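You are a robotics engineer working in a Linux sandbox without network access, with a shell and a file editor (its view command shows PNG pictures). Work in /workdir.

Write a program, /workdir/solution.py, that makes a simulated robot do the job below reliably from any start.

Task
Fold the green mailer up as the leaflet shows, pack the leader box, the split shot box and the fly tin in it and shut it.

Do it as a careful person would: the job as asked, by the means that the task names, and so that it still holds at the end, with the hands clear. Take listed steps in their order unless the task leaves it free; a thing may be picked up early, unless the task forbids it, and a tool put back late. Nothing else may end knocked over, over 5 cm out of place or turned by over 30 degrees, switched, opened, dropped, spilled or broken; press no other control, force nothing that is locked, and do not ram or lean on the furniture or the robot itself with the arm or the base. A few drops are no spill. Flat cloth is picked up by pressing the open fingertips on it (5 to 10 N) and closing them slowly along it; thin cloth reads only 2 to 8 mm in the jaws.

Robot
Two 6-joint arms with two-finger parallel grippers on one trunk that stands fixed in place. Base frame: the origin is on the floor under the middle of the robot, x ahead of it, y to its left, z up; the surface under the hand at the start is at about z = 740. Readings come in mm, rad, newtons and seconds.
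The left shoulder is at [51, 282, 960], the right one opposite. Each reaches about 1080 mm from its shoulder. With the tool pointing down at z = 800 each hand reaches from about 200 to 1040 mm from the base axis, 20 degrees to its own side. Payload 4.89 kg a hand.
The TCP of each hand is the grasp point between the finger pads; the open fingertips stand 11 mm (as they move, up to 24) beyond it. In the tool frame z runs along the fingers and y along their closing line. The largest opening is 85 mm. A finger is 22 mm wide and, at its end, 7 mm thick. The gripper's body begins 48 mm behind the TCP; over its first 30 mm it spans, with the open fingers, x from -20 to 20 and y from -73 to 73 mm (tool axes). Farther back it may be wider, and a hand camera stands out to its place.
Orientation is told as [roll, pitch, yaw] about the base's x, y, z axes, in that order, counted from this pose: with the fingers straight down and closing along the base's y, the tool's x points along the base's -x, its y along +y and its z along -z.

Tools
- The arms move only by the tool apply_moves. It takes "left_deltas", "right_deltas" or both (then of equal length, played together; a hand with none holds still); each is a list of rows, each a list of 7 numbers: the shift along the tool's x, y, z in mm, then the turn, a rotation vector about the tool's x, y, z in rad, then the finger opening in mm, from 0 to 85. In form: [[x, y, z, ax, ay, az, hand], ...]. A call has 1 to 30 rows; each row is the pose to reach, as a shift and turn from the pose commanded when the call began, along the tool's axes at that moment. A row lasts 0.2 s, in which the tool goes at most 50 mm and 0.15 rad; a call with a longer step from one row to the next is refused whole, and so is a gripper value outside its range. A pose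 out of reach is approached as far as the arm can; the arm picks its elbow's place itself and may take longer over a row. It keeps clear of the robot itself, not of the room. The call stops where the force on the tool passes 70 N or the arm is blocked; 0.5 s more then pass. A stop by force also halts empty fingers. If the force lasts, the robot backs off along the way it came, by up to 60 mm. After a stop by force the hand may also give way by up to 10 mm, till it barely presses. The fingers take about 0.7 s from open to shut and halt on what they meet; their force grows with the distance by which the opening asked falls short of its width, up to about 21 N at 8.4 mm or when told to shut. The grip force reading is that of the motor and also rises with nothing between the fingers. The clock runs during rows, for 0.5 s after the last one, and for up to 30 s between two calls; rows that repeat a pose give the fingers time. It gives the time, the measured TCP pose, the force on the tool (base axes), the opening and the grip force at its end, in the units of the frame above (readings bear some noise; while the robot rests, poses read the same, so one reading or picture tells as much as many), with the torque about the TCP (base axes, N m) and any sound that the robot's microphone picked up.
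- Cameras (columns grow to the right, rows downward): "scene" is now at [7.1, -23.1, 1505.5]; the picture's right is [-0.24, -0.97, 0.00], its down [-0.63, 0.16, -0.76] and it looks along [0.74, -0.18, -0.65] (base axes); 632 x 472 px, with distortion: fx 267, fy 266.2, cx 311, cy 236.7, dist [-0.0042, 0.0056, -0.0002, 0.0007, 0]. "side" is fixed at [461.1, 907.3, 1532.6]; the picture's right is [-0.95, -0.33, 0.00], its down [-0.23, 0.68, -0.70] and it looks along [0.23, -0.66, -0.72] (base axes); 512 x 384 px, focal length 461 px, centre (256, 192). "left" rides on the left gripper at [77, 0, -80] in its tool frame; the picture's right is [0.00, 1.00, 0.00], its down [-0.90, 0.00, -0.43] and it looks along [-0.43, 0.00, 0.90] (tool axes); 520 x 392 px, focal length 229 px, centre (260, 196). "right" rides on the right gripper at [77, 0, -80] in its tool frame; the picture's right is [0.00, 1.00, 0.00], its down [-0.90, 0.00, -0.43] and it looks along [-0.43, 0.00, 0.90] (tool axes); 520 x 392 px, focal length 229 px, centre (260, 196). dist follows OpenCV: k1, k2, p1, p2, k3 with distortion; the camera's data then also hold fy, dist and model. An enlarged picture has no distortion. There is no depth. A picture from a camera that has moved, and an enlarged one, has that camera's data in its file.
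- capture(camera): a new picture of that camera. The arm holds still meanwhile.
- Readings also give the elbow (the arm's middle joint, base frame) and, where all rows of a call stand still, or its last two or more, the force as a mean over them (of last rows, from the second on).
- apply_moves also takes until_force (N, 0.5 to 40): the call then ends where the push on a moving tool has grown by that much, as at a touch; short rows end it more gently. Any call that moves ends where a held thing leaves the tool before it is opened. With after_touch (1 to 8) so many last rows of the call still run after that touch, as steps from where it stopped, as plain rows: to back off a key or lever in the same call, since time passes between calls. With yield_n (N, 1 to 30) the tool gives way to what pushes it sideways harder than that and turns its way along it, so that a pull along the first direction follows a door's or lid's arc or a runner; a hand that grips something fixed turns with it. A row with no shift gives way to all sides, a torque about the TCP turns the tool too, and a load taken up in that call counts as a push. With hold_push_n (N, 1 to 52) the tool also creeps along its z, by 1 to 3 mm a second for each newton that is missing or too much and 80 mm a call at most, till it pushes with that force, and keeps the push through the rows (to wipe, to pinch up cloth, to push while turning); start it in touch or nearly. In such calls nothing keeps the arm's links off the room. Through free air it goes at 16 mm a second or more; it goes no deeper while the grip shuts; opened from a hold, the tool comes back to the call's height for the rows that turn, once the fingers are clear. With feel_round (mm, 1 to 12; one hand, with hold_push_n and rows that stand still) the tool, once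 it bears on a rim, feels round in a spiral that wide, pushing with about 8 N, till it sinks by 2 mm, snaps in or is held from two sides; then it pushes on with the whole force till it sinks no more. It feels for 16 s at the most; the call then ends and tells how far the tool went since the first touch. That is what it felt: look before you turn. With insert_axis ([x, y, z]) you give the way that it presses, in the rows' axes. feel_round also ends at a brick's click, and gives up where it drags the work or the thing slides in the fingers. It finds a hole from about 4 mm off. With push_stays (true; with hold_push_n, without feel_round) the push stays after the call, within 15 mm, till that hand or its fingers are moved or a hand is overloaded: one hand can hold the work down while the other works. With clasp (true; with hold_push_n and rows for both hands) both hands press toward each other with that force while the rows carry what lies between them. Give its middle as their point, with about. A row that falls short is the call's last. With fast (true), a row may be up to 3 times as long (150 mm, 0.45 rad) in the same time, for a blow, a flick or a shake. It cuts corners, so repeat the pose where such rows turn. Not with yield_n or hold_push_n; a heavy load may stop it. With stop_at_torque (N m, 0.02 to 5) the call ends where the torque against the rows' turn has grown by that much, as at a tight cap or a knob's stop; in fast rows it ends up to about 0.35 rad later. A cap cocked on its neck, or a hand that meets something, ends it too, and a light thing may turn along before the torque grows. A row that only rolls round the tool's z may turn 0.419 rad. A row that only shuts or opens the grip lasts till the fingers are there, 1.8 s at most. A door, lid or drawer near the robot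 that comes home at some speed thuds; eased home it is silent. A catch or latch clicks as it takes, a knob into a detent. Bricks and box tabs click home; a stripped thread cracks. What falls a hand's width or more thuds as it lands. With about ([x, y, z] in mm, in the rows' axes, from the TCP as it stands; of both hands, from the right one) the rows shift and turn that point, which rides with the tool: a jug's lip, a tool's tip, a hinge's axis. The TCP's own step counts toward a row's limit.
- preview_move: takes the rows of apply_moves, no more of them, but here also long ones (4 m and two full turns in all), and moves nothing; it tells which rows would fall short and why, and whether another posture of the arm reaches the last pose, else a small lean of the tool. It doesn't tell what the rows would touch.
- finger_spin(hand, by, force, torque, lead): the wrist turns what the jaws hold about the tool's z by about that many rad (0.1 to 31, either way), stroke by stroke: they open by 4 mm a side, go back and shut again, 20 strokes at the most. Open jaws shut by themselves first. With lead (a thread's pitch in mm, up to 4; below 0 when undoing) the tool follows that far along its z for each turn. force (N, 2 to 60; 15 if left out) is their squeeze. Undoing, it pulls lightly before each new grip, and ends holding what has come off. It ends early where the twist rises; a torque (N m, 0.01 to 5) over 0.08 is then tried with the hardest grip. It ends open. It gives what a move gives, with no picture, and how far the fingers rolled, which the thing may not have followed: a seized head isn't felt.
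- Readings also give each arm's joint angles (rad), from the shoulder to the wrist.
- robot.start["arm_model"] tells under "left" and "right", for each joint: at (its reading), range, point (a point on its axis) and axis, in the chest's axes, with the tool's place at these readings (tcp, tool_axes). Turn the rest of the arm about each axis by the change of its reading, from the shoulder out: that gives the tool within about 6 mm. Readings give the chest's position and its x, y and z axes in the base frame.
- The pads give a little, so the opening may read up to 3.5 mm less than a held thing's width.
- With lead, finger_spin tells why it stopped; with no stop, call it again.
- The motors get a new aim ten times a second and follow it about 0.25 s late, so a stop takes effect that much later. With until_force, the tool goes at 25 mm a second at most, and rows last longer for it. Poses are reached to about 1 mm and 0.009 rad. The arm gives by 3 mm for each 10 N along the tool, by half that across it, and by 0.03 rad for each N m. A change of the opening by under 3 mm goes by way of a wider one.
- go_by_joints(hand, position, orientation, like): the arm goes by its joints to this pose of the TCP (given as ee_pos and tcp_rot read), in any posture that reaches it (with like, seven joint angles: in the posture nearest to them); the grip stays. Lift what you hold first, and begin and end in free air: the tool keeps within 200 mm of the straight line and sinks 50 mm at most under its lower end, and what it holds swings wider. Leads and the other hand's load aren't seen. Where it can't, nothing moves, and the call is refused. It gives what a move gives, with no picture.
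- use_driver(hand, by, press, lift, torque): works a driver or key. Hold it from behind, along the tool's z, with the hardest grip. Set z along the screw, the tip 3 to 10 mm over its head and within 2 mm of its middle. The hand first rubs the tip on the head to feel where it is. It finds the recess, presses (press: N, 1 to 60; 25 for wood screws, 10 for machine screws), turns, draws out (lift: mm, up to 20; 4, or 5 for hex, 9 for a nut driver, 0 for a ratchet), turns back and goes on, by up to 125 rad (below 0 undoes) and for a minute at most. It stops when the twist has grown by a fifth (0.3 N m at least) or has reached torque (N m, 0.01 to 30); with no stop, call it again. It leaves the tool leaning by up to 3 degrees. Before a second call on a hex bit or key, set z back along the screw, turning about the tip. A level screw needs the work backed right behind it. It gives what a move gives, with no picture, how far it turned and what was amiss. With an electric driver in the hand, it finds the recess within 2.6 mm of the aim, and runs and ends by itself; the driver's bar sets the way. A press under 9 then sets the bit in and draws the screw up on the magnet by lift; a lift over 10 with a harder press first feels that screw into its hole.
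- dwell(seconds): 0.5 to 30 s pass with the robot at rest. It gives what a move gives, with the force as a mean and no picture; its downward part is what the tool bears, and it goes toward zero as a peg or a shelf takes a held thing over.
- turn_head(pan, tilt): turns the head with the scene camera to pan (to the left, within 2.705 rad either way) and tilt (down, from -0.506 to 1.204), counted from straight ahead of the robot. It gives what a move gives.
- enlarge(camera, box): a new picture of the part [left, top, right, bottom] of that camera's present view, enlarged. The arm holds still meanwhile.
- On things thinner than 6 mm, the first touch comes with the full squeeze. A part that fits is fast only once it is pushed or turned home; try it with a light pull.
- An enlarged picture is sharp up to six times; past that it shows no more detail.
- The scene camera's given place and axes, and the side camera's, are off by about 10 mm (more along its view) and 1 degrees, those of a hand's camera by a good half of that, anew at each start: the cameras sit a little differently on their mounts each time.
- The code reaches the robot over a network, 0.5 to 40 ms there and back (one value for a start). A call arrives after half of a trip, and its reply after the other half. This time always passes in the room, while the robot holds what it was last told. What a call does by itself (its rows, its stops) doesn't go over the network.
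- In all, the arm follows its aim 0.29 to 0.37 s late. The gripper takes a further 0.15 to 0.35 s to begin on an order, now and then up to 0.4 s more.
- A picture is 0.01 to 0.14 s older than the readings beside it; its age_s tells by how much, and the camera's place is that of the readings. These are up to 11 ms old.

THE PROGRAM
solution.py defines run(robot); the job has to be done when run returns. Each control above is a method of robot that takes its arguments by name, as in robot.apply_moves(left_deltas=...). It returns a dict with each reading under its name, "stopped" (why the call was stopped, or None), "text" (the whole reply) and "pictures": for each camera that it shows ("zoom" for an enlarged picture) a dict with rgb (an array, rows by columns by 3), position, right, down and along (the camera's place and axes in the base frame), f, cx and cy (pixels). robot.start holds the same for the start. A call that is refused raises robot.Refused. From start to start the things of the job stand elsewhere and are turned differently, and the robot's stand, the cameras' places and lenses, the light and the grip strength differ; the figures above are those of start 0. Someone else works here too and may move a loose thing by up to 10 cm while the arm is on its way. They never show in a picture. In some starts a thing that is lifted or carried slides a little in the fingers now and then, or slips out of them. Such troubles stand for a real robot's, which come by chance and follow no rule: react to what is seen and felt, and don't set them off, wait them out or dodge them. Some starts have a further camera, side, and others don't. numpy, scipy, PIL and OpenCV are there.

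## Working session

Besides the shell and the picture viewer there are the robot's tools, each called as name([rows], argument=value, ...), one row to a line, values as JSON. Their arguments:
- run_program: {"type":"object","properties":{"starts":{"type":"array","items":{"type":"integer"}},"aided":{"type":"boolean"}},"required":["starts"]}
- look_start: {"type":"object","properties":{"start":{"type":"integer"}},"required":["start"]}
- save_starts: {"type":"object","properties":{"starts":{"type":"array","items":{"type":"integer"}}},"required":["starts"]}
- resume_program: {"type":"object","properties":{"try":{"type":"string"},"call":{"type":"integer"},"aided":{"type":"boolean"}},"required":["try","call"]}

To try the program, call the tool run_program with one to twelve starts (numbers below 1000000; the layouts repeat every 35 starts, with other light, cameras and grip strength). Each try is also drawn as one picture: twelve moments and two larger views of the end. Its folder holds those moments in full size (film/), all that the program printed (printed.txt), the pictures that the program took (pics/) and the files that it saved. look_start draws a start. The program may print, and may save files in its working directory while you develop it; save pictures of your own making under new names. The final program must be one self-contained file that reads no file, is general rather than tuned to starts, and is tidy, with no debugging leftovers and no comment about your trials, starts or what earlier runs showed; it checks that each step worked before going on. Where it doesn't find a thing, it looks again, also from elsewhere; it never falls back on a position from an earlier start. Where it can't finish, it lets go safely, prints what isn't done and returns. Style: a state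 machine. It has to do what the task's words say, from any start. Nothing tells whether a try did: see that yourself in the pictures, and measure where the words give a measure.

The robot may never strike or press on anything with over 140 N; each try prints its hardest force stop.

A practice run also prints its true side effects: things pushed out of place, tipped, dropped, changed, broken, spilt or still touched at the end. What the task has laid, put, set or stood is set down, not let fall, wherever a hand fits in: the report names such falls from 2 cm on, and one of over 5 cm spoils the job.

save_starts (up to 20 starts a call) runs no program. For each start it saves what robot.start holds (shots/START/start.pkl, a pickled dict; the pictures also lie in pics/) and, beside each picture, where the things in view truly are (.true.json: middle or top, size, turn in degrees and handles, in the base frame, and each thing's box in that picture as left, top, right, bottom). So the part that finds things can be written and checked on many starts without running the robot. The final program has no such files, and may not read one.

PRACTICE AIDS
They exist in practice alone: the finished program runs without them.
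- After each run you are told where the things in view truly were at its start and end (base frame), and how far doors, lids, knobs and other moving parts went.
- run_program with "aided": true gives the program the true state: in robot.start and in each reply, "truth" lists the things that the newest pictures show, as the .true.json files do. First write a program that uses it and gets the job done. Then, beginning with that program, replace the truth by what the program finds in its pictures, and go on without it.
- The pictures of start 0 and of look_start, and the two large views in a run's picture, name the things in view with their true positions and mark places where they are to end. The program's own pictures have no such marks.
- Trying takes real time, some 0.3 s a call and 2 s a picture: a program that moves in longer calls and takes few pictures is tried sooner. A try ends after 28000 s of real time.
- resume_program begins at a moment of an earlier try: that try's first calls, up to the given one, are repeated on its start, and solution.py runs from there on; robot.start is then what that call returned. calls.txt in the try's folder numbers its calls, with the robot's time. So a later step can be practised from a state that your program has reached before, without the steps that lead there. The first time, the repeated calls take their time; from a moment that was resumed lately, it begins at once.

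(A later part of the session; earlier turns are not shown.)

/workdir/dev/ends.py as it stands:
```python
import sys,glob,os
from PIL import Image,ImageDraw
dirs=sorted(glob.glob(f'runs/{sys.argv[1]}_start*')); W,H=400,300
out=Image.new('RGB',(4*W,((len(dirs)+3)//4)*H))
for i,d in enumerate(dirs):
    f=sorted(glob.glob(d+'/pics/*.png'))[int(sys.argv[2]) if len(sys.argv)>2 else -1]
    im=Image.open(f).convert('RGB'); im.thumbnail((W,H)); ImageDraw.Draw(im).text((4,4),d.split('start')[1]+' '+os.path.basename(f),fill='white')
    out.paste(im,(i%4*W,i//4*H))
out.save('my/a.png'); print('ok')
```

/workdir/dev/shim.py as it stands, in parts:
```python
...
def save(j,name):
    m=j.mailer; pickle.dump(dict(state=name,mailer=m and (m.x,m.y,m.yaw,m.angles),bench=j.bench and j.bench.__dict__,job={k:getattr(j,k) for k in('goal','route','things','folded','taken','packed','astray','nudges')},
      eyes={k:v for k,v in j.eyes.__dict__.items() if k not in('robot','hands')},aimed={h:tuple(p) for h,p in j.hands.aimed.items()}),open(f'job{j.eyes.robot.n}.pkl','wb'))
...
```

run_program(starts=[31012,31015,31018,31021,31024,31027,31030,31033,31036,31039,31042])

```text
start 31012: the program ran to its end; ended at 1013 s after 439 calls; force stops 0; side effects: none; picture: runs/064_start31012/film.png
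truly, at the start (base frame, mm): green mailer middle [805.0, -32.0, 741.0], turned 80.0 degrees; leader box middle [713.0, -408.0, 748.0], turned -128.0 degrees; green mailer inside top [801.0, -32.0, 743.0], turned 80.0 degrees; split shot box middle [834.0, -323.0, 748.0], turned 2.0 degrees; fly tin middle [583.0, 183.0, 749.0], turned 17.0 degrees; green mailer right lid wing middle [662.0, 104.0, 741.0], turned to 0.0 degrees (shut 90.0, open 0.0); green mailer tuck flap middle [566.0, 9.0, 741.0], turned to -0.0 degrees (shut 90.0, open 0.0); green mailer lid middle [642.0, -4.0, 741.0], turned to -0.0 degrees (shut 90.0, open 0.0); green mailer right back ear middle [744.0, 98.0, 741.0], turned to 0.0 degrees (shut 90.0, open 0.0); green mailer left inner wall middle [770.0, -228.0, 741.0], turned to -0.0 degrees (shut 90.0, open 0.0); green mailer back wall middle [723.0, -18.0, 741.0], turned to -0.0 degrees (shut 90.0, open 0.0); green mailer left wall top middle [776.0, -195.0, 741.0], turned to -0.0 degrees (shut 90.0, open 0.0); green mailer left lid wing middle [624.0, -112.0, 741.0], turned to 0.0 degrees (shut 90.0, open 0.0); green mailer left outer wall middle [782.0, -160.0, 741.0], turned to -0.0 degrees (shut 90.0, open 0.0); green mailer left back ear middle [704.0, -134.0, 741.0], turned to 0.0 degrees (shut 90.0, open 0.0); green mailer right outer wall middle [827.0, 96.0, 741.0], turned to -0.0 degrees (shut 90.0, open 0.0)
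truly, at the end (base frame, mm): green mailer middle [651.0, 5.0, 741.0], turned -88.0 degrees; leader box middle [656.0, -43.0, 751.0], turned 2.0 degrees; green mailer inside top [655.0, 5.0, 743.0], turned -88.0 degrees; split shot box middle [641.0, 4.0, 751.0], turned 1.0 degrees; fly tin middle [667.0, 56.0, 752.0], turned -15.0 degrees
truly, parts that move: green mailer right lid wing turns from 90 (shut) to 0 (open) degrees: 0 at the start, 0 to 153.6 on the way, 90.9 at the end; green mailer tuck flap turns from 90 (shut) to 0 (open) degrees: -0 at the start, -0.6 to 115.6 on the way, 86.2 at the end; green mailer lid turns from 90 (shut) to 0 (open) degrees: -0 at the start, -3.1 to 93.5 on the way, 93.2 at the end; green mailer right back ear turns from 90 (shut) to 0 (open) degrees: 0 at the start, -24.3 to 149.9 on the way, 89.4 at the end; green mailer left inner wall turns from 90 (shut) to 0 (open) degrees: -0 at the start, -0.2 to 109.9 on the way, 87.2 at the end; green mailer back wall turns from 90 (shut) to 0 (open) degrees: -0 at the start, -0 to 146.8 on the way, 89.1 at the end; green mailer left wall top turns from 90 (shut) to 0 (open) degrees: -0 at the start, -3.2 to 93.1 on the way, 92.1 at the end; green mailer left lid wing turns from 90 (shut) to 0 (open) degrees: 0 at the start, 0 to 153 on the way, 90 at the end
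The mailer is folded, packed and shut.

start 31015: the program ran to its end; ended at 956 s after 423 calls; force stops 0; side effects: none; picture: runs/064_start31015/film.png
truly, at the start (base frame, mm): green mailer middle [765.0, -19.0, 741.0], turned -124.0 degrees; leader box middle [616.0, -345.0, 748.0], turned -46.0 degrees; green mailer inside top [768.0, -21.0, 743.0], turned -124.0 degrees; split shot box middle [894.0, -396.0, 748.0], turned 38.0 degrees; fly tin middle [668.0, 283.0, 749.0], turned -165.0 degrees; green mailer front wall middle [697.0, 28.0, 741.0], turned to 0.0 degrees (shut 90.0, open 0.0); green mailer left front ear middle [764.0, 124.0, 741.0], turned to -0.0 degrees (shut 90.0, open 0.0); green mailer right inner wall middle [653.0, -183.0, 741.0], turned to -0.0 degrees (shut 90.0, open 0.0); green mailer right front ear middle [632.0, -70.0, 741.0], turned to -0.0 degrees (shut 90.0, open 0.0); green mailer right wall top middle [673.0, -155.0, 741.0], turned to -0.0 degrees (shut 90.0, open 0.0); green mailer right back ear middle [767.0, -162.0, 741.0], turned to 0.0 degrees (shut 90.0, open 0.0); green mailer left outer wall middle [838.0, 89.0, 741.0], turned to -0.0 degrees (shut 90.0, open 0.0); green mailer right outer wall middle [692.0, -126.0, 741.0], turned to -0.0 degrees (shut 90.0, open 0.0); green mailer right lid wing middle [839.0, -202.0, 741.0], turned to 0.0 degrees (shut 90.0, open 0.0); green mailer left wall top middle [858.0, 118.0, 741.0], turned to -0.0 degrees (shut 90.0, open 0.0); green mailer left inner wall middle [877.0, 146.0, 741.0], turned to -0.0 degrees (shut 90.0, open 0.0)
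truly, at the end (base frame, mm): green mailer middle [655.0, 4.0, 741.0], turned -89.0 degrees; leader box middle [659.0, -46.0, 751.0], turned 1.0 degrees; green mailer inside top [659.0, 4.0, 743.0], turned -89.0 degrees; split shot box middle [646.0, 4.0, 751.0], turned 0.0 degrees; fly tin middle [673.0, 53.0, 752.0], turned 167.0 degrees
truly, parts that move: green mailer front wall turns from 90 (shut) to 0 (open) degrees: 0 at the start, 0 to 145.6 on the way, 89.2 at the end; green mailer left front ear turns from 90 (shut) to 0 (open) degrees: -0 at the start, -25.6 to 151.9 on the way, 89.4 at the end; green mailer right inner wall turns from 90 (shut) to 0 (open) degrees: -0 at the start, -0.3 to 99.9 on the way, 86.4 at the end; green mailer right front ear turns from 90 (shut) to 0 (open) degrees: -0 at the start, -25.6 to 153.7 on the way, 89.4 at the end; green mailer right wall top turns from 90 (shut) to 0 (open) degrees: -0 at the start, -3.3 to 96.5 on the way, 93 at the end; green mailer right back ear turns from 90 (shut) to 0 (open) degrees: 0 at the start, -24.7 to 148.4 on the way, 89.5 at the end; green mailer left outer wall turns from 90 (shut) to 0 (open) degrees: -0 at the start, -0 to 91.3 on the way, 89.6 at the end; green mailer right outer wall turns from 90 (shut) to 0 (open) degrees: -0 at the start, -0.1 to 90.4 on the way, 89.6 at the end
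The mailer is folded, packed and shut.

start 31018: the program ran to its end; ended at 943 s after 407 calls; force stops 0; side effects: none; picture: runs/064_start31018/film.png
truly, at the start (base frame, mm): green mailer middle [692.0, 40.0, 741.0], turned -69.0 degrees; leader box middle [747.0, -356.0, 748.0], turned -46.0 degrees; green mailer inside top [695.0, 41.0, 743.0], turned -69.0 degrees; split shot box middle [807.0, -257.0, 748.0], turned -22.0 degrees; fly tin middle [688.0, 438.0, 749.0], turned -112.0 degrees; green mailer left inner wall middle [621.0, 226.0, 741.0], turned to -0.0 degrees (shut 90.0, open 0.0); green mailer left wall top middle [633.0, 194.0, 741.0], turned to -0.0 degrees (shut 90.0, open 0.0); green mailer left outer wall middle [646.0, 162.0, 741.0], turned to -0.0 degrees (shut 90.0, open 0.0); green mailer left back ear middle [726.0, 179.0, 741.0], turned to 0.0 degrees (shut 90.0, open 0.0); green mailer left front ear middle [574.0, 121.0, 741.0], turned to -0.0 degrees (shut 90.0, open 0.0); green mailer right front ear middle [657.0, -99.0, 741.0], turned to -0.0 degrees (shut 90.0, open 0.0); green mailer right inner wall middle [762.0, -146.0, 741.0], turned to -0.0 degrees (shut 90.0, open 0.0); green mailer left lid wing middle [806.0, 201.0, 741.0], turned to 0.0 degrees (shut 90.0, open 0.0); green mailer right wall top middle [750.0, -114.0, 741.0], turned to -0.0 degrees (shut 90.0, open 0.0); green mailer right outer wall middle [737.0, -82.0, 741.0], turned to -0.0 degrees (shut 90.0, open 0.0); green mailer back wall middle [769.0, 69.0, 741.0], turned to -0.0 degrees (shut 90.0, open 0.0)
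truly, at the end (base frame, mm): green mailer middle [694.0, 23.0, 741.0], turned -85.0 degrees; leader box middle [702.0, -25.0, 751.0], turned 5.0 degrees; green mailer inside top [698.0, 23.0, 743.0], turned -85.0 degrees; split shot box middle [686.0, 23.0, 751.0], turned 5.0 degrees; fly tin middle [710.0, 74.0, 752.0], turned -130.0 degrees
truly, parts that move: green mailer left inner wall turns from 90 (shut) to 0 (open) degrees: -0 at the start, -0.1 to 110.1 on the way, 91.1 at the end; green mailer left wall top turns from 90 (shut) to 0 (open) degrees: -0 at the start, -1 to 93.2 on the way, 88.2 at the end; green mailer left outer wall turns from 90 (shut) to 0 (open) degrees: -0 at the start, -0.1 to 91.9 on the way, 89.6 at the end; green mailer left back ear turns from 90 (shut) to 0 (open) degrees: 0 at the start, -10.1 to 150.9 on the way, 89.5 at the end; green mailer left front ear turns from 90 (shut) to 0 (open) degrees: -0 at the start, -25.4 to 156.4 on the way, 89.4 at the end; green mailer right front ear turns from 90 (shut) to 0 (open) degrees: -0 at the start, -25.4 to 152 on the way, 89.4 at the end; green mailer right inner wall turns from 90 (shut) to 0 (open) degrees: -0 at the start, -0.1 to 104.9 on the way, 88.1 at the end; green mailer left lid wing turns from 90 (shut) to 0 (open) degrees: 0 at the start, -1.4 to 161.9 on the way, 93.7 at the end
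The mailer is folded, packed and shut.

start 31021: the program ran to its end; ended at 931 s after 406 calls; force stops 0; side effects: none; picture: runs/064_start31021/film.png
truly, at the start (base frame, mm): green mailer middle [649.0, -63.0, 741.0], turned -120.0 degrees; leader box middle [724.0, -434.0, 748.0], turned 94.0 degrees; green mailer inside top [652.0, -65.0, 743.0], turned -120.0 degrees; split shot box middle [629.0, -364.0, 748.0], turned 140.0 degrees; fly tin middle [753.0, 302.0, 749.0], turned -10.0 degrees; green mailer left front ear middle [636.0, 79.0, 741.0], turned to -0.0 degrees (shut 90.0, open 0.0); green mailer front wall middle [577.0, -22.0, 741.0], turned to 0.0 degrees (shut 90.0, open 0.0); green mailer left outer wall middle [713.0, 50.0, 741.0], turned to -0.0 degrees (shut 90.0, open 0.0); green mailer left wall top middle [731.0, 80.0, 741.0], turned to -0.0 degrees (shut 90.0, open 0.0); green mailer left inner wall middle [748.0, 109.0, 741.0], turned to -0.0 degrees (shut 90.0, open 0.0); green mailer right inner wall middle [550.0, -236.0, 741.0], turned to -0.0 degrees (shut 90.0, open 0.0); green mailer right lid wing middle [737.0, -240.0, 741.0], turned to 0.0 degrees (shut 90.0, open 0.0); green mailer right front ear middle [520.0, -125.0, 741.0], turned to -0.0 degrees (shut 90.0, open 0.0); green mailer right back ear middle [661.0, -206.0, 741.0], turned to 0.0 degrees (shut 90.0, open 0.0); green mailer left back ear middle [778.0, -2.0, 741.0], turned to 0.0 degrees (shut 90.0, open 0.0); green mailer right wall top middle [567.0, -206.0, 741.0], turned to -0.0 degrees (shut 90.0, open 0.0)
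truly, at the end (base frame, mm): green mailer middle [620.0, 4.0, 741.0], turned -90.0 degrees; leader box middle [622.0, -45.0, 751.0], turned 179.0 degrees; green mailer inside top [624.0, 4.0, 743.0], turned -90.0 degrees; split shot box middle [612.0, 3.0, 751.0], turned 180.0 degrees; fly tin middle [639.0, 53.0, 752.0], turned -46.0 degrees
truly, parts that move: green mailer left front ear turns from 90 (shut) to 0 (open) degrees: -0 at the start, -26.7 to 154.1 on the way, 89.4 at the end; green mailer front wall turns from 90 (shut) to 0 (open) degrees: 0 at the start, 0 to 146 on the way, 89.3 at the end; green mailer left outer wall turns from 90 (shut) to 0 (open) degrees: -0 at the start, -0.1 to 90.4 on the way, 89.6 at the end; green mailer left wall top turns from 90 (shut) to 0 (open) degrees: -0 at the start, -3.1 to 96.7 on the way, 92.1 at the end; green mailer left inner wall turns from 90 (shut) to 0 (open) degrees: -0 at the start, -0.1 to 109.8 on the way, 87.2 at the end; green mailer right inner wall turns from 90 (shut) to 0 (open) degrees: -0 at the start, -0.2 to 103.7 on the way, 85.8 at the end; green mailer right lid wing turns from 90 (shut) to 0 (open) degrees: 0 at the start, 0 to 157.2 on the way, 92.8 at the end; green mailer right front ear turns from 90 (shut) to 0 (open) degrees: -0 at the start, -26.7 to 153.2 on the way, 89.5 at the end
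The mailer is folded, packed and shut.

start 31024: the program ran to its end; ended at 933 s after 405 calls; force stops 0; side effects: none; picture: runs/064_start31024/film.png
truly, at the start (base frame, mm): green mailer middle [564.0, -38.0, 741.0], turned -91.0 degrees; leader box middle [702.0, -238.0, 748.0], turned -26.0 degrees; green mailer inside top [568.0, -38.0, 743.0], turned -91.0 degrees; split shot box middle [647.0, -340.0, 748.0], turned 49.0 degrees; fly tin middle [546.0, 331.0, 749.0], turned 174.0 degrees; green mailer right inner wall middle [562.0, -237.0, 741.0], turned to -0.0 degrees (shut 90.0, open 0.0); green mailer left inner wall middle [567.0, 161.0, 741.0], turned to -0.0 degrees (shut 90.0, open 0.0); green mailer right wall top middle [562.0, -203.0, 741.0], turned to -0.0 degrees (shut 90.0, open 0.0); green mailer left wall top middle [567.0, 127.0, 741.0], turned to -0.0 degrees (shut 90.0, open 0.0); green mailer right back ear middle [644.0, -157.0, 741.0], turned to 0.0 degrees (shut 90.0, open 0.0); green mailer left outer wall middle [566.0, 92.0, 741.0], turned to -0.0 degrees (shut 90.0, open 0.0); green mailer right outer wall middle [563.0, -168.0, 741.0], turned to -0.0 degrees (shut 90.0, open 0.0); green mailer right lid wing middle [727.0, -150.0, 741.0], turned to 0.0 degrees (shut 90.0, open 0.0); green mailer left back ear middle [648.0, 79.0, 741.0], turned to 0.0 degrees (shut 90.0, open 0.0); green mailer left front ear middle [484.0, 81.0, 741.0], turned to -0.0 degrees (shut 90.0, open 0.0); green mailer right front ear middle [481.0, -154.0, 741.0], turned to -0.0 degrees (shut 90.0, open 0.0)
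truly, at the end (base frame, mm): green mailer middle [630.0, -22.0, 741.0], turned -92.0 degrees; leader box middle [632.0, -72.0, 751.0], turned -1.0 degrees; green mailer inside top [634.0, -22.0, 743.0], turned -92.0 degrees; split shot box middle [622.0, -21.0, 751.0], turned -1.0 degrees; fly tin middle [650.0, 27.0, 752.0], turned 151.0 degrees; green mailer right wall top middle [627.0, -117.0, 804.0], turned to 92.8 degrees (shut 90.0, open 0.0)
truly, parts that move: green mailer right inner wall turns from 90 (shut) to 0 (open) degrees: -0 at the start, -0.2 to 110.3 on the way, 86.5 at the end; green mailer left inner wall turns from 90 (shut) to 0 (open) degrees: -0 at the start, -0.2 to 110 on the way, 89.9 at the end; green mailer right wall top turns from 90 (shut) to 0 (open) degrees: -0 at the start, -3.2 to 98.1 on the way, 92.8 at the end; green mailer left wall top turns from 90 (shut) to 0 (open) degrees: -0 at the start, -2.5 to 93.2 on the way, 89.4 at the end; green mailer right back ear turns from 90 (shut) to 0 (open) degrees: 0 at the start, -24.3 to 147.2 on the way, 89.5 at the end; green mailer left outer wall turns from 90 (shut) to 0 (open) degrees: -0 at the start, -0.1 to 91.2 on the way, 89.6 at the end; green mailer right outer wall turns from 90 (shut) to 0 (open) degrees: -0 at the start, -0.1 to 90.4 on the way, 89.6 at the end; green mailer right lid wing turns from 90 (shut) to 0 (open) degrees: 0 at the start, 0 to 154.7 on the way, 91.5 at the end
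The mailer is folded, packed and shut.

start 31027: the program ran to its end; ended at 986 s after 422 calls; force stops 0; side effects: none; picture: runs/064_start31027/film.png
truly, at the start (base frame, mm): green mailer middle [772.0, 68.0, 741.0], turned -140.0 degrees; leader box middle [672.0, -310.0, 748.0], turned 75.0 degrees; green mailer inside top [775.0, 65.0, 743.0], turned -140.0 degrees; split shot box middle [706.0, -165.0, 748.0], turned -58.0 degrees; fly tin middle [710.0, 320.0, 749.0], turned -179.0 degrees; green mailer right lid wing middle [793.0, -129.0, 741.0], turned to 0.0 degrees (shut 90.0, open 0.0); green mailer right back ear middle [734.0, -70.0, 741.0], turned to 0.0 degrees (shut 90.0, open 0.0); green mailer right inner wall middle [620.0, -59.0, 741.0], turned to -0.0 degrees (shut 90.0, open 0.0); green mailer right wall top middle [646.0, -38.0, 741.0], turned to -0.0 degrees (shut 90.0, open 0.0); green mailer left front ear middle [811.0, 206.0, 741.0], turned to -0.0 degrees (shut 90.0, open 0.0); green mailer front wall middle [720.0, 132.0, 741.0], turned to 0.0 degrees (shut 90.0, open 0.0); green mailer right outer wall middle [673.0, -15.0, 741.0], turned to -0.0 degrees (shut 90.0, open 0.0); green mailer lid middle [878.0, -58.0, 741.0], turned to -0.0 degrees (shut 90.0, open 0.0); green mailer tuck flap middle [927.0, -118.0, 741.0], turned to -0.0 degrees (shut 90.0, open 0.0); green mailer left outer wall middle [872.0, 151.0, 741.0], turned to -0.0 degrees (shut 90.0, open 0.0); green mailer right front ear middle [630.0, 55.0, 741.0], turned to -0.0 degrees (shut 90.0, open 0.0)
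truly, at the end (base frame, mm): green mailer middle [653.0, 3.0, 741.0], turned -90.0 degrees; leader box middle [656.0, -45.0, 751.0], turned -180.0 degrees; green mailer inside top [657.0, 3.0, 743.0], turned -90.0 degrees; split shot box middle [644.0, 4.0, 751.0], turned 0.0 degrees; fly tin middle [671.0, 53.0, 752.0], turned 171.0 degrees
truly, parts that move: green mailer right lid wing turns from 90 (shut) to 0 (open) degrees: 0 at the start, 0 to 162.7 on the way, 96.1 at the end; green mailer right back ear turns from 90 (shut) to 0 (open) degrees: 0 at the start, -24.2 to 150.2 on the way, 89.5 at the end; green mailer right inner wall turns from 90 (shut) to 0 (open) degrees: -0 at the start, -0.2 to 109.8 on the way, 87.2 at the end; green mailer right wall top turns from 90 (shut) to 0 (open) degrees: -0 at the start, -2.7 to 96.5 on the way, 92.1 at the end; green mailer left front ear turns from 90 (shut) to 0 (open) degrees: -0 at the start, -26.4 to 152.4 on the way, 89.4 at the end; green mailer front wall turns from 90 (shut) to 0 (open) degrees: 0 at the start, 0 to 145.9 on the way, 89.2 at the end; green mailer right outer wall turns from 90 (shut) to 0 (open) degrees: -0 at the start, -0.1 to 90.5 on the way, 89.6 at the end; green mailer lid turns from 90 (shut) to 0 (open) degrees: -0 at the start, -2.7 to 91.4 on the way, 91.3 at the end
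The mailer is folded, packed and shut.

start 31030: the program ran to its end; ended at 983 s after 429 calls; force stops 0; side effects: none; picture: runs/064_start31030/film.png
truly, at the start (base frame, mm): green mailer middle [659.0, -28.0, 741.0], turned -104.0 degrees; leader box middle [701.0, -481.0, 748.0], turned -141.0 degrees; green mailer inside top [663.0, -29.0, 743.0], turned -104.0 degrees; split shot box middle [759.0, -265.0, 748.0], turned -18.0 degrees; fly tin middle [783.0, 213.0, 749.0], turned 15.0 degrees; green mailer left front ear middle [607.0, 105.0, 741.0], turned to -0.0 degrees (shut 90.0, open 0.0); green mailer left wall top middle [698.0, 132.0, 741.0], turned to -0.0 degrees (shut 90.0, open 0.0); green mailer left inner wall middle [706.0, 165.0, 741.0], turned to -0.0 degrees (shut 90.0, open 0.0); green mailer left outer wall middle [689.0, 98.0, 741.0], turned to -0.0 degrees (shut 90.0, open 0.0); green mailer right inner wall middle [613.0, -222.0, 741.0], turned to -0.0 degrees (shut 90.0, open 0.0); green mailer front wall middle [579.0, -9.0, 741.0], turned to 0.0 degrees (shut 90.0, open 0.0); green mailer right wall top middle [620.0, -189.0, 741.0], turned to -0.0 degrees (shut 90.0, open 0.0); green mailer right outer wall middle [629.0, -155.0, 741.0], turned to -0.0 degrees (shut 90.0, open 0.0); green mailer left back ear middle [766.0, 67.0, 741.0], turned to 0.0 degrees (shut 90.0, open 0.0); green mailer right back ear middle [711.0, -162.0, 741.0], turned to 0.0 degrees (shut 90.0, open 0.0); green mailer right front ear middle [552.0, -124.0, 741.0], turned to -0.0 degrees (shut 90.0, open 0.0)
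truly, at the end (base frame, mm): green mailer middle [645.0, 2.0, 741.0], turned -86.0 degrees; leader box middle [652.0, -46.0, 751.0], turned -176.0 degrees; green mailer inside top [649.0, 2.0, 743.0], turned -86.0 degrees; split shot box middle [637.0, 1.0, 751.0], turned 4.0 degrees; fly tin middle [659.0, 53.0, 752.0], turned -2.0 degrees
truly, parts that move: green mailer left front ear turns from 90 (shut) to 0 (open) degrees: -0 at the start, -25.7 to 153.7 on the way, 89.4 at the end; green mailer left wall top turns from 90 (shut) to 0 (open) degrees: -0 at the start, -2.8 to 92.2 on the way, 89.4 at the end; green mailer left inner wall turns from 90 (shut) to 0 (open) degrees: -0 at the start, -0.1 to 106.8 on the way, 90 at the end; green mailer left outer wall turns from 90 (shut) to 0 (open) degrees: -0 at the start, -0 to 91.7 on the way, 89.6 at the end; green mailer right inner wall turns from 90 (shut) to 0 (open) degrees: -0 at the start, -0.1 to 104.6 on the way, 87.7 at the end; green mailer front wall turns from 90 (shut) to 0 (open) degrees: 0 at the start, 0 to 145.6 on the way, 89.3 at the end; green mailer right wall top turns from 90 (shut) to 0 (open) degrees: -0 at the start, -2.3 to 93.2 on the way, 91.7 at the end; green mailer right outer wall turns from 90 (shut) to 0 (open) degrees: -0 at the start, -0.1 to 91.1 on the way, 89.6 at the end
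The mailer is folded, packed and shut.

start 31033: the program ran to its end; ended at 948 s after 404 calls; force stops 0; side effects: none; picture: runs/064_start31033/film.png
truly, at the start (base frame, mm): green mailer middle [631.0, 25.0, 741.0], turned -18.0 degrees; leader box middle [725.0, -244.0, 748.0], turned 116.0 degrees; green mailer inside top [632.0, 28.0, 743.0], turned -18.0 degrees; split shot box middle [831.0, -344.0, 748.0], turned -173.0 degrees; fly tin middle [616.0, 413.0, 749.0], turned -51.0 degrees; green mailer left back ear middle [545.0, 139.0, 741.0], turned to 0.0 degrees (shut 90.0, open 0.0); green mailer left lid wing middle [578.0, 215.0, 741.0], turned to 0.0 degrees (shut 90.0, open 0.0); green mailer left outer wall middle [507.0, 66.0, 741.0], turned to -0.0 degrees (shut 90.0, open 0.0); green mailer left wall top middle [474.0, 77.0, 741.0], turned to -0.0 degrees (shut 90.0, open 0.0); green mailer left inner wall middle [442.0, 87.0, 741.0], turned to -0.0 degrees (shut 90.0, open 0.0); green mailer back wall middle [657.0, 103.0, 741.0], turned to -0.0 degrees (shut 90.0, open 0.0); green mailer lid middle [683.0, 181.0, 741.0], turned to -0.0 degrees (shut 90.0, open 0.0); green mailer left front ear middle [493.0, -16.0, 741.0], turned to -0.0 degrees (shut 90.0, open 0.0); green mailer tuck flap middle [707.0, 254.0, 741.0], turned to -0.0 degrees (shut 90.0, open 0.0); green mailer front wall middle [604.0, -54.0, 741.0], turned to 0.0 degrees (shut 90.0, open 0.0); green mailer right lid wing middle [787.0, 146.0, 741.0], turned to 0.0 degrees (shut 90.0, open 0.0)
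truly, at the end (base frame, mm): green mailer middle [643.0, 26.0, 741.0], turned -89.0 degrees; leader box middle [646.0, -24.0, 751.0], turned -179.0 degrees; green mailer inside top [647.0, 26.0, 743.0], turned -89.0 degrees; split shot box middle [634.0, 25.0, 751.0], turned -179.0 degrees; fly tin middle [661.0, 77.0, 752.0], turned -69.0 degrees; green mailer left wall top middle [641.0, 121.0, 804.0], turned to 90.6 degrees (shut 90.0, open 0.0)
truly, parts that move: green mailer left back ear turns from 90 (shut) to 0 (open) degrees: 0 at the start, -9.8 to 153.2 on the way, 89.5 at the end; green mailer left lid wing turns from 90 (shut) to 0 (open) degrees: 0 at the start, -1.5 to 164.5 on the way, 95.8 at the end; green mailer left outer wall turns from 90 (shut) to 0 (open) degrees: -0 at the start, -0.1 to 90.6 on the way, 89.6 at the end; green mailer left wall top turns from 90 (shut) to 0 (open) degrees: -0 at the start, -2.2 to 94.1 on the way, 90.6 at the end; green mailer left inner wall turns from 90 (shut) to 0 (open) degrees: -0 at the start, -0.1 to 107.8 on the way, 88.7 at the end; green mailer back wall turns from 90 (shut) to 0 (open) degrees: -0 at the start, -0 to 145.9 on the way, 91.2 at the end; green mailer lid turns from 90 (shut) to 0 (open) degrees: -0 at the start, -3.1 to 91.4 on the way, 91.3 at the end; green mailer left front ear turns from 90 (shut) to 0 (open) degrees: -0 at the start, -27.7 to 153.7 on the way, 89.4 at the end
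The mailer is folded, packed and shut.

start 31036: the program ran to its end; ended at 958 s after 426 calls; force stops 0; side effects: none; picture: runs/064_start31036/film.png
truly, at the start (base frame, mm): green mailer middle [623.0, 82.0, 741.0], turned -70.0 degrees; leader box middle [591.0, -262.0, 748.0], turned 134.0 degrees; green mailer inside top [627.0, 83.0, 743.0], turned -70.0 degrees; split shot box middle [777.0, -183.0, 748.0], turned 29.0 degrees; fly tin middle [564.0, 366.0, 749.0], turned -126.0 degrees; green mailer left inner wall middle [554.0, 268.0, 741.0], turned to -0.0 degrees (shut 90.0, open 0.0); green mailer left wall top middle [566.0, 236.0, 741.0], turned to -0.0 degrees (shut 90.0, open 0.0); green mailer left outer wall middle [578.0, 204.0, 741.0], turned to -0.0 degrees (shut 90.0, open 0.0); green mailer left back ear middle [659.0, 220.0, 741.0], turned to 0.0 degrees (shut 90.0, open 0.0); green mailer left lid wing middle [739.0, 242.0, 741.0], turned to 0.0 degrees (shut 90.0, open 0.0); green mailer left front ear middle [506.0, 164.0, 741.0], turned to -0.0 degrees (shut 90.0, open 0.0); green mailer right inner wall middle [692.0, -105.0, 741.0], turned to -0.0 degrees (shut 90.0, open 0.0); green mailer right front ear middle [587.0, -57.0, 741.0], turned to -0.0 degrees (shut 90.0, open 0.0); green mailer right wall top middle [680.0, -73.0, 741.0], turned to -0.0 degrees (shut 90.0, open 0.0); green mailer right outer wall middle [668.0, -40.0, 741.0], turned to -0.0 degrees (shut 90.0, open 0.0); green mailer back wall middle [701.0, 111.0, 741.0], turned to -0.0 degrees (shut 90.0, open 0.0)
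truly, at the end (base frame, mm): green mailer middle [644.0, 31.0, 741.0], turned -86.0 degrees; leader box middle [650.0, -18.0, 751.0], turned -176.0 degrees; green mailer inside top [648.0, 31.0, 743.0], turned -86.0 degrees; split shot box middle [636.0, 31.0, 751.0], turned 2.0 degrees; fly tin middle [660.0, 83.0, 752.0], turned -142.0 degrees; green mailer left wall top middle [637.0, 126.0, 805.0], turned to 89.3 degrees (shut 90.0, open 0.0)
truly, parts that move: green mailer left inner wall turns from 90 (shut) to 0 (open) degrees: -0 at the start, -0.1 to 109.9 on the way, 90 at the end; green mailer left wall top turns from 90 (shut) to 0 (open) degrees: -0 at the start, -2 to 93.1 on the way, 89.3 at the end; green mailer left outer wall turns from 90 (shut) to 0 (open) degrees: -0 at the start, -0.1 to 91.7 on the way, 89.6 at the end; green mailer left back ear turns from 90 (shut) to 0 (open) degrees: 0 at the start, -10.7 to 152.1 on the way, 89.5 at the end; green mailer left lid wing turns from 90 (shut) to 0 (open) degrees: 0 at the start, 0 to 165.3 on the way, 97.5 at the end; green mailer left front ear turns from 90 (shut) to 0 (open) degrees: -0 at the start, -26.2 to 155 on the way, 89.4 at the end; green mailer right inner wall turns from 90 (shut) to 0 (open) degrees: -0 at the start, -0.2 to 108.1 on the way, 87.3 at the end; green mailer right front ear turns from 90 (shut) to 0 (open) degrees: -0 at the start, -26.2 to 154.6 on the way, 89.5 at the end
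The mailer is folded, packed and shut.

start 31039: the program ran to its end; ended at 967 s after 421 calls; force stops 0; side effects: none; picture: runs/064_start31039/film.png
truly, at the start (base frame, mm): green mailer middle [740.0, -94.0, 741.0], turned 11.0 degrees; leader box middle [705.0, -423.0, 748.0], turned -18.0 degrees; green mailer inside top [739.0, -90.0, 743.0], turned 11.0 degrees; split shot box middle [567.0, -308.0, 748.0], turned -33.0 degrees; fly tin middle [573.0, 261.0, 749.0], turned -75.0 degrees; green mailer left lid wing middle [600.0, 46.0, 741.0], turned to 0.0 degrees (shut 90.0, open 0.0); green mailer tuck flap middle [692.0, 143.0, 741.0], turned to -0.0 degrees (shut 90.0, open 0.0); green mailer lid middle [708.0, 67.0, 741.0], turned to -0.0 degrees (shut 90.0, open 0.0); green mailer left back ear middle [608.0, -37.0, 741.0], turned to 0.0 degrees (shut 90.0, open 0.0); green mailer back wall middle [723.0, -13.0, 741.0], turned to -0.0 degrees (shut 90.0, open 0.0); green mailer left front ear middle [640.0, -197.0, 741.0], turned to -0.0 degrees (shut 90.0, open 0.0); green mailer left outer wall middle [612.0, -120.0, 741.0], turned to -0.0 degrees (shut 90.0, open 0.0); green mailer left wall top middle [578.0, -126.0, 741.0], turned to -0.0 degrees (shut 90.0, open 0.0); green mailer left inner wall middle [545.0, -133.0, 741.0], turned to -0.0 degrees (shut 90.0, open 0.0); green mailer right lid wing middle [816.0, 88.0, 741.0], turned to 0.0 degrees (shut 90.0, open 0.0); green mailer front wall middle [756.0, -175.0, 741.0], turned to 0.0 degrees (shut 90.0, open 0.0)
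truly, at the end (base frame, mm): green mailer middle [640.0, -32.0, 741.0], turned -86.0 degrees; leader box middle [648.0, -80.0, 751.0], turned 4.0 degrees; green mailer inside top [644.0, -32.0, 743.0], turned -86.0 degrees; split shot box middle [631.0, -33.0, 751.0], turned 3.0 degrees; fly tin middle [656.0, 21.0, 752.0], turned -101.0 degrees; green mailer right wall top middle [646.0, -127.0, 804.0], turned to 93.5 degrees (shut 90.0, open 0.0)
truly, parts that move: green mailer left lid wing turns from 90 (shut) to 0 (open) degrees: 0 at the start, 0 to 158 on the way, 93.3 at the end; green mailer tuck flap turns from 90 (shut) to 0 (open) degrees: -0 at the start, -0.4 to 112.8 on the way, 88.2 at the end; green mailer lid turns from 90 (shut) to 0 (open) degrees: -0 at the start, -3.5 to 91.4 on the way, 91.4 at the end; green mailer left back ear turns from 90 (shut) to 0 (open) degrees: 0 at the start, -10.6 to 150.4 on the way, 89.5 at the end; green mailer back wall turns from 90 (shut) to 0 (open) degrees: -0 at the start, -0 to 146.4 on the way, 91.2 at the end; green mailer left front ear turns from 90 (shut) to 0 (open) degrees: -0 at the start, -26 to 153.4 on the way, 89.4 at the end; green mailer left outer wall turns from 90 (shut) to 0 (open) degrees: -0 at the start, -0.1 to 92 on the way, 89.6 at the end; green mailer left wall top turns from 90 (shut) to 0 (open) degrees: -0 at the start, -2.3 to 94 on the way, 91.4 at the end
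The mailer is folded, packed and shut.

start 31042: the program ran to its end; ended at 977 s after 435 calls; force stops 0; side effects: none; picture: runs/064_start31042/film.png
truly, at the start (base frame, mm): green mailer middle [546.0, -46.0, 741.0], turned -65.0 degrees; leader box middle [558.0, -376.0, 748.0], turned -11.0 degrees; green mailer inside top [550.0, -44.0, 743.0], turned -65.0 degrees; split shot box middle [760.0, -236.0, 748.0], turned -4.0 degrees; fly tin middle [776.0, 227.0, 749.0], turned -67.0 degrees; green mailer left lid wing middle [650.0, 123.0, 741.0], turned to 0.0 degrees (shut 90.0, open 0.0); green mailer left back ear middle [571.0, 95.0, 741.0], turned to 0.0 degrees (shut 90.0, open 0.0); green mailer lid middle [696.0, 23.0, 741.0], turned to -0.0 degrees (shut 90.0, open 0.0); green mailer tuck flap middle [766.0, 56.0, 741.0], turned to -0.0 degrees (shut 90.0, open 0.0); green mailer right inner wall middle [629.0, -226.0, 741.0], turned to -0.0 degrees (shut 90.0, open 0.0); green mailer back wall middle [622.0, -11.0, 741.0], turned to -0.0 degrees (shut 90.0, open 0.0); green mailer right wall top middle [615.0, -195.0, 741.0], turned to -0.0 degrees (shut 90.0, open 0.0); green mailer left outer wall middle [492.0, 73.0, 741.0], turned to -0.0 degrees (shut 90.0, open 0.0); green mailer left wall top middle [478.0, 104.0, 741.0], turned to -0.0 degrees (shut 90.0, open 0.0); green mailer right outer wall middle [601.0, -164.0, 741.0], turned to -0.0 degrees (shut 90.0, open 0.0); green mailer left inner wall middle [463.0, 135.0, 741.0], turned to -0.0 degrees (shut 90.0, open 0.0)
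truly, at the end (base frame, mm): green mailer middle [630.0, -19.0, 741.0], turned -90.0 degrees; leader box middle [635.0, -68.0, 751.0], turned 1.0 degrees; green mailer inside top [634.0, -19.0, 743.0], turned -90.0 degrees; split shot box middle [623.0, -18.0, 751.0], turned 1.0 degrees; fly tin middle [651.0, 32.0, 752.0], turned -87.0 degrees; green mailer right wall top middle [630.0, -114.0, 804.0], turned to 92.1 degrees (shut 90.0, open 0.0)
truly, parts that move: green mailer left lid wing turns from 90 (shut) to 0 (open) degrees: 0 at the start, 0 to 155.6 on the way, 91.4 at the end; green mailer left back ear turns from 90 (shut) to 0 (open) degrees: 0 at the start, -12.9 to 153.2 on the way, 89.5 at the end; green mailer lid turns from 90 (shut) to 0 (open) degrees: -0 at the start, -3.6 to 91.6 on the way, 91.5 at the end; green mailer tuck flap turns from 90 (shut) to 0 (open) degrees: -0 at the start, -0.2 to 116.3 on the way, 88 at the end; green mailer right inner wall turns from 90 (shut) to 0 (open) degrees: -0 at the start, -0.2 to 107.4 on the way, 87.2 at the end; green mailer back wall turns from 90 (shut) to 0 (open) degrees: -0 at the start, -0 to 147.6 on the way, 91.2 at the end; green mailer right wall top turns from 90 (shut) to 0 (open) degrees: -0 at the start, -2.8 to 98.5 on the way, 92.1 at the end; green mailer left outer wall turns from 90 (shut) to 0 (open) degrees: -0 at the start, -0.1 to 91.3 on the way, 89.6 at the end
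The mailer is folded, packed and shut.
```

```bash
cd /workdir && python3 dev/ends.py 064 && python3 -c "
from PIL import Image
Image.open('my/a.png').resize((1200,675)).save('my/b064.png')" && cmp solution.py runs/064_start31042/solution.py && echo same && cat runs/06[234]_*/printed.txt | sort | uniq -c
```

```text
ok
same
      2 Could not move a thing out of the way: the fly tin is not in the fingers.
      1 Could not move a thing out of the way: the split shot box is not in the fingers.
      3 Could not pack the split shot box: the split shot box is not in the fingers.
     35 The mailer is folded, packed and shut.
```

View /workdir/my/b064.png

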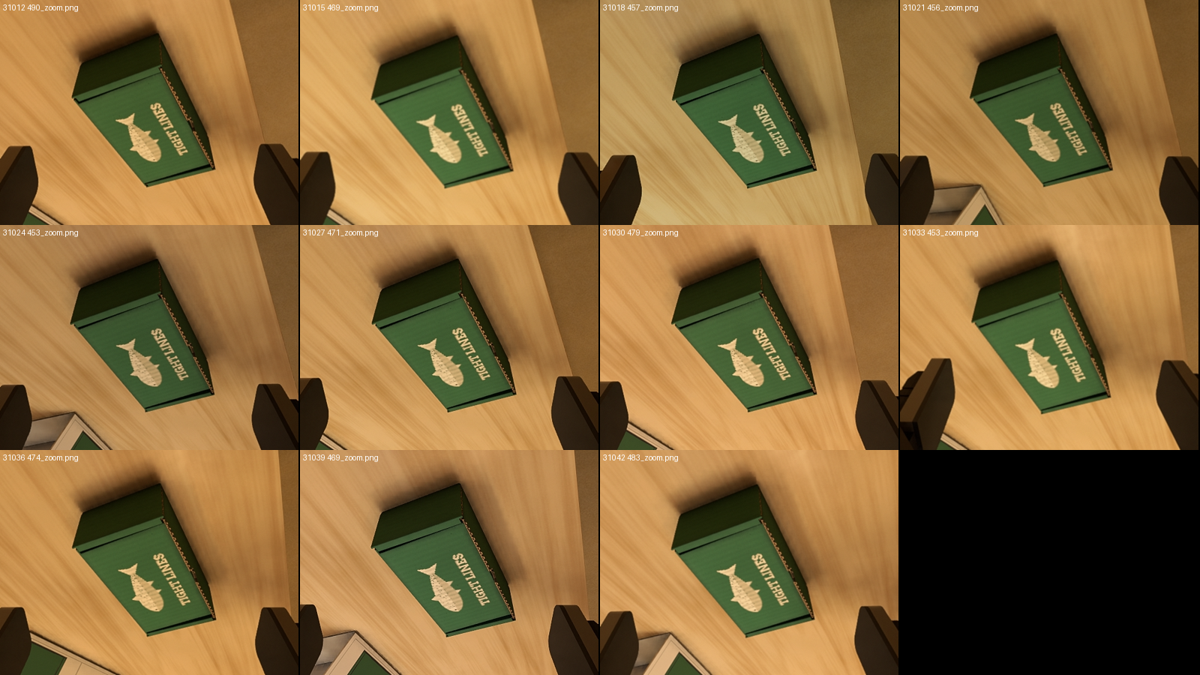

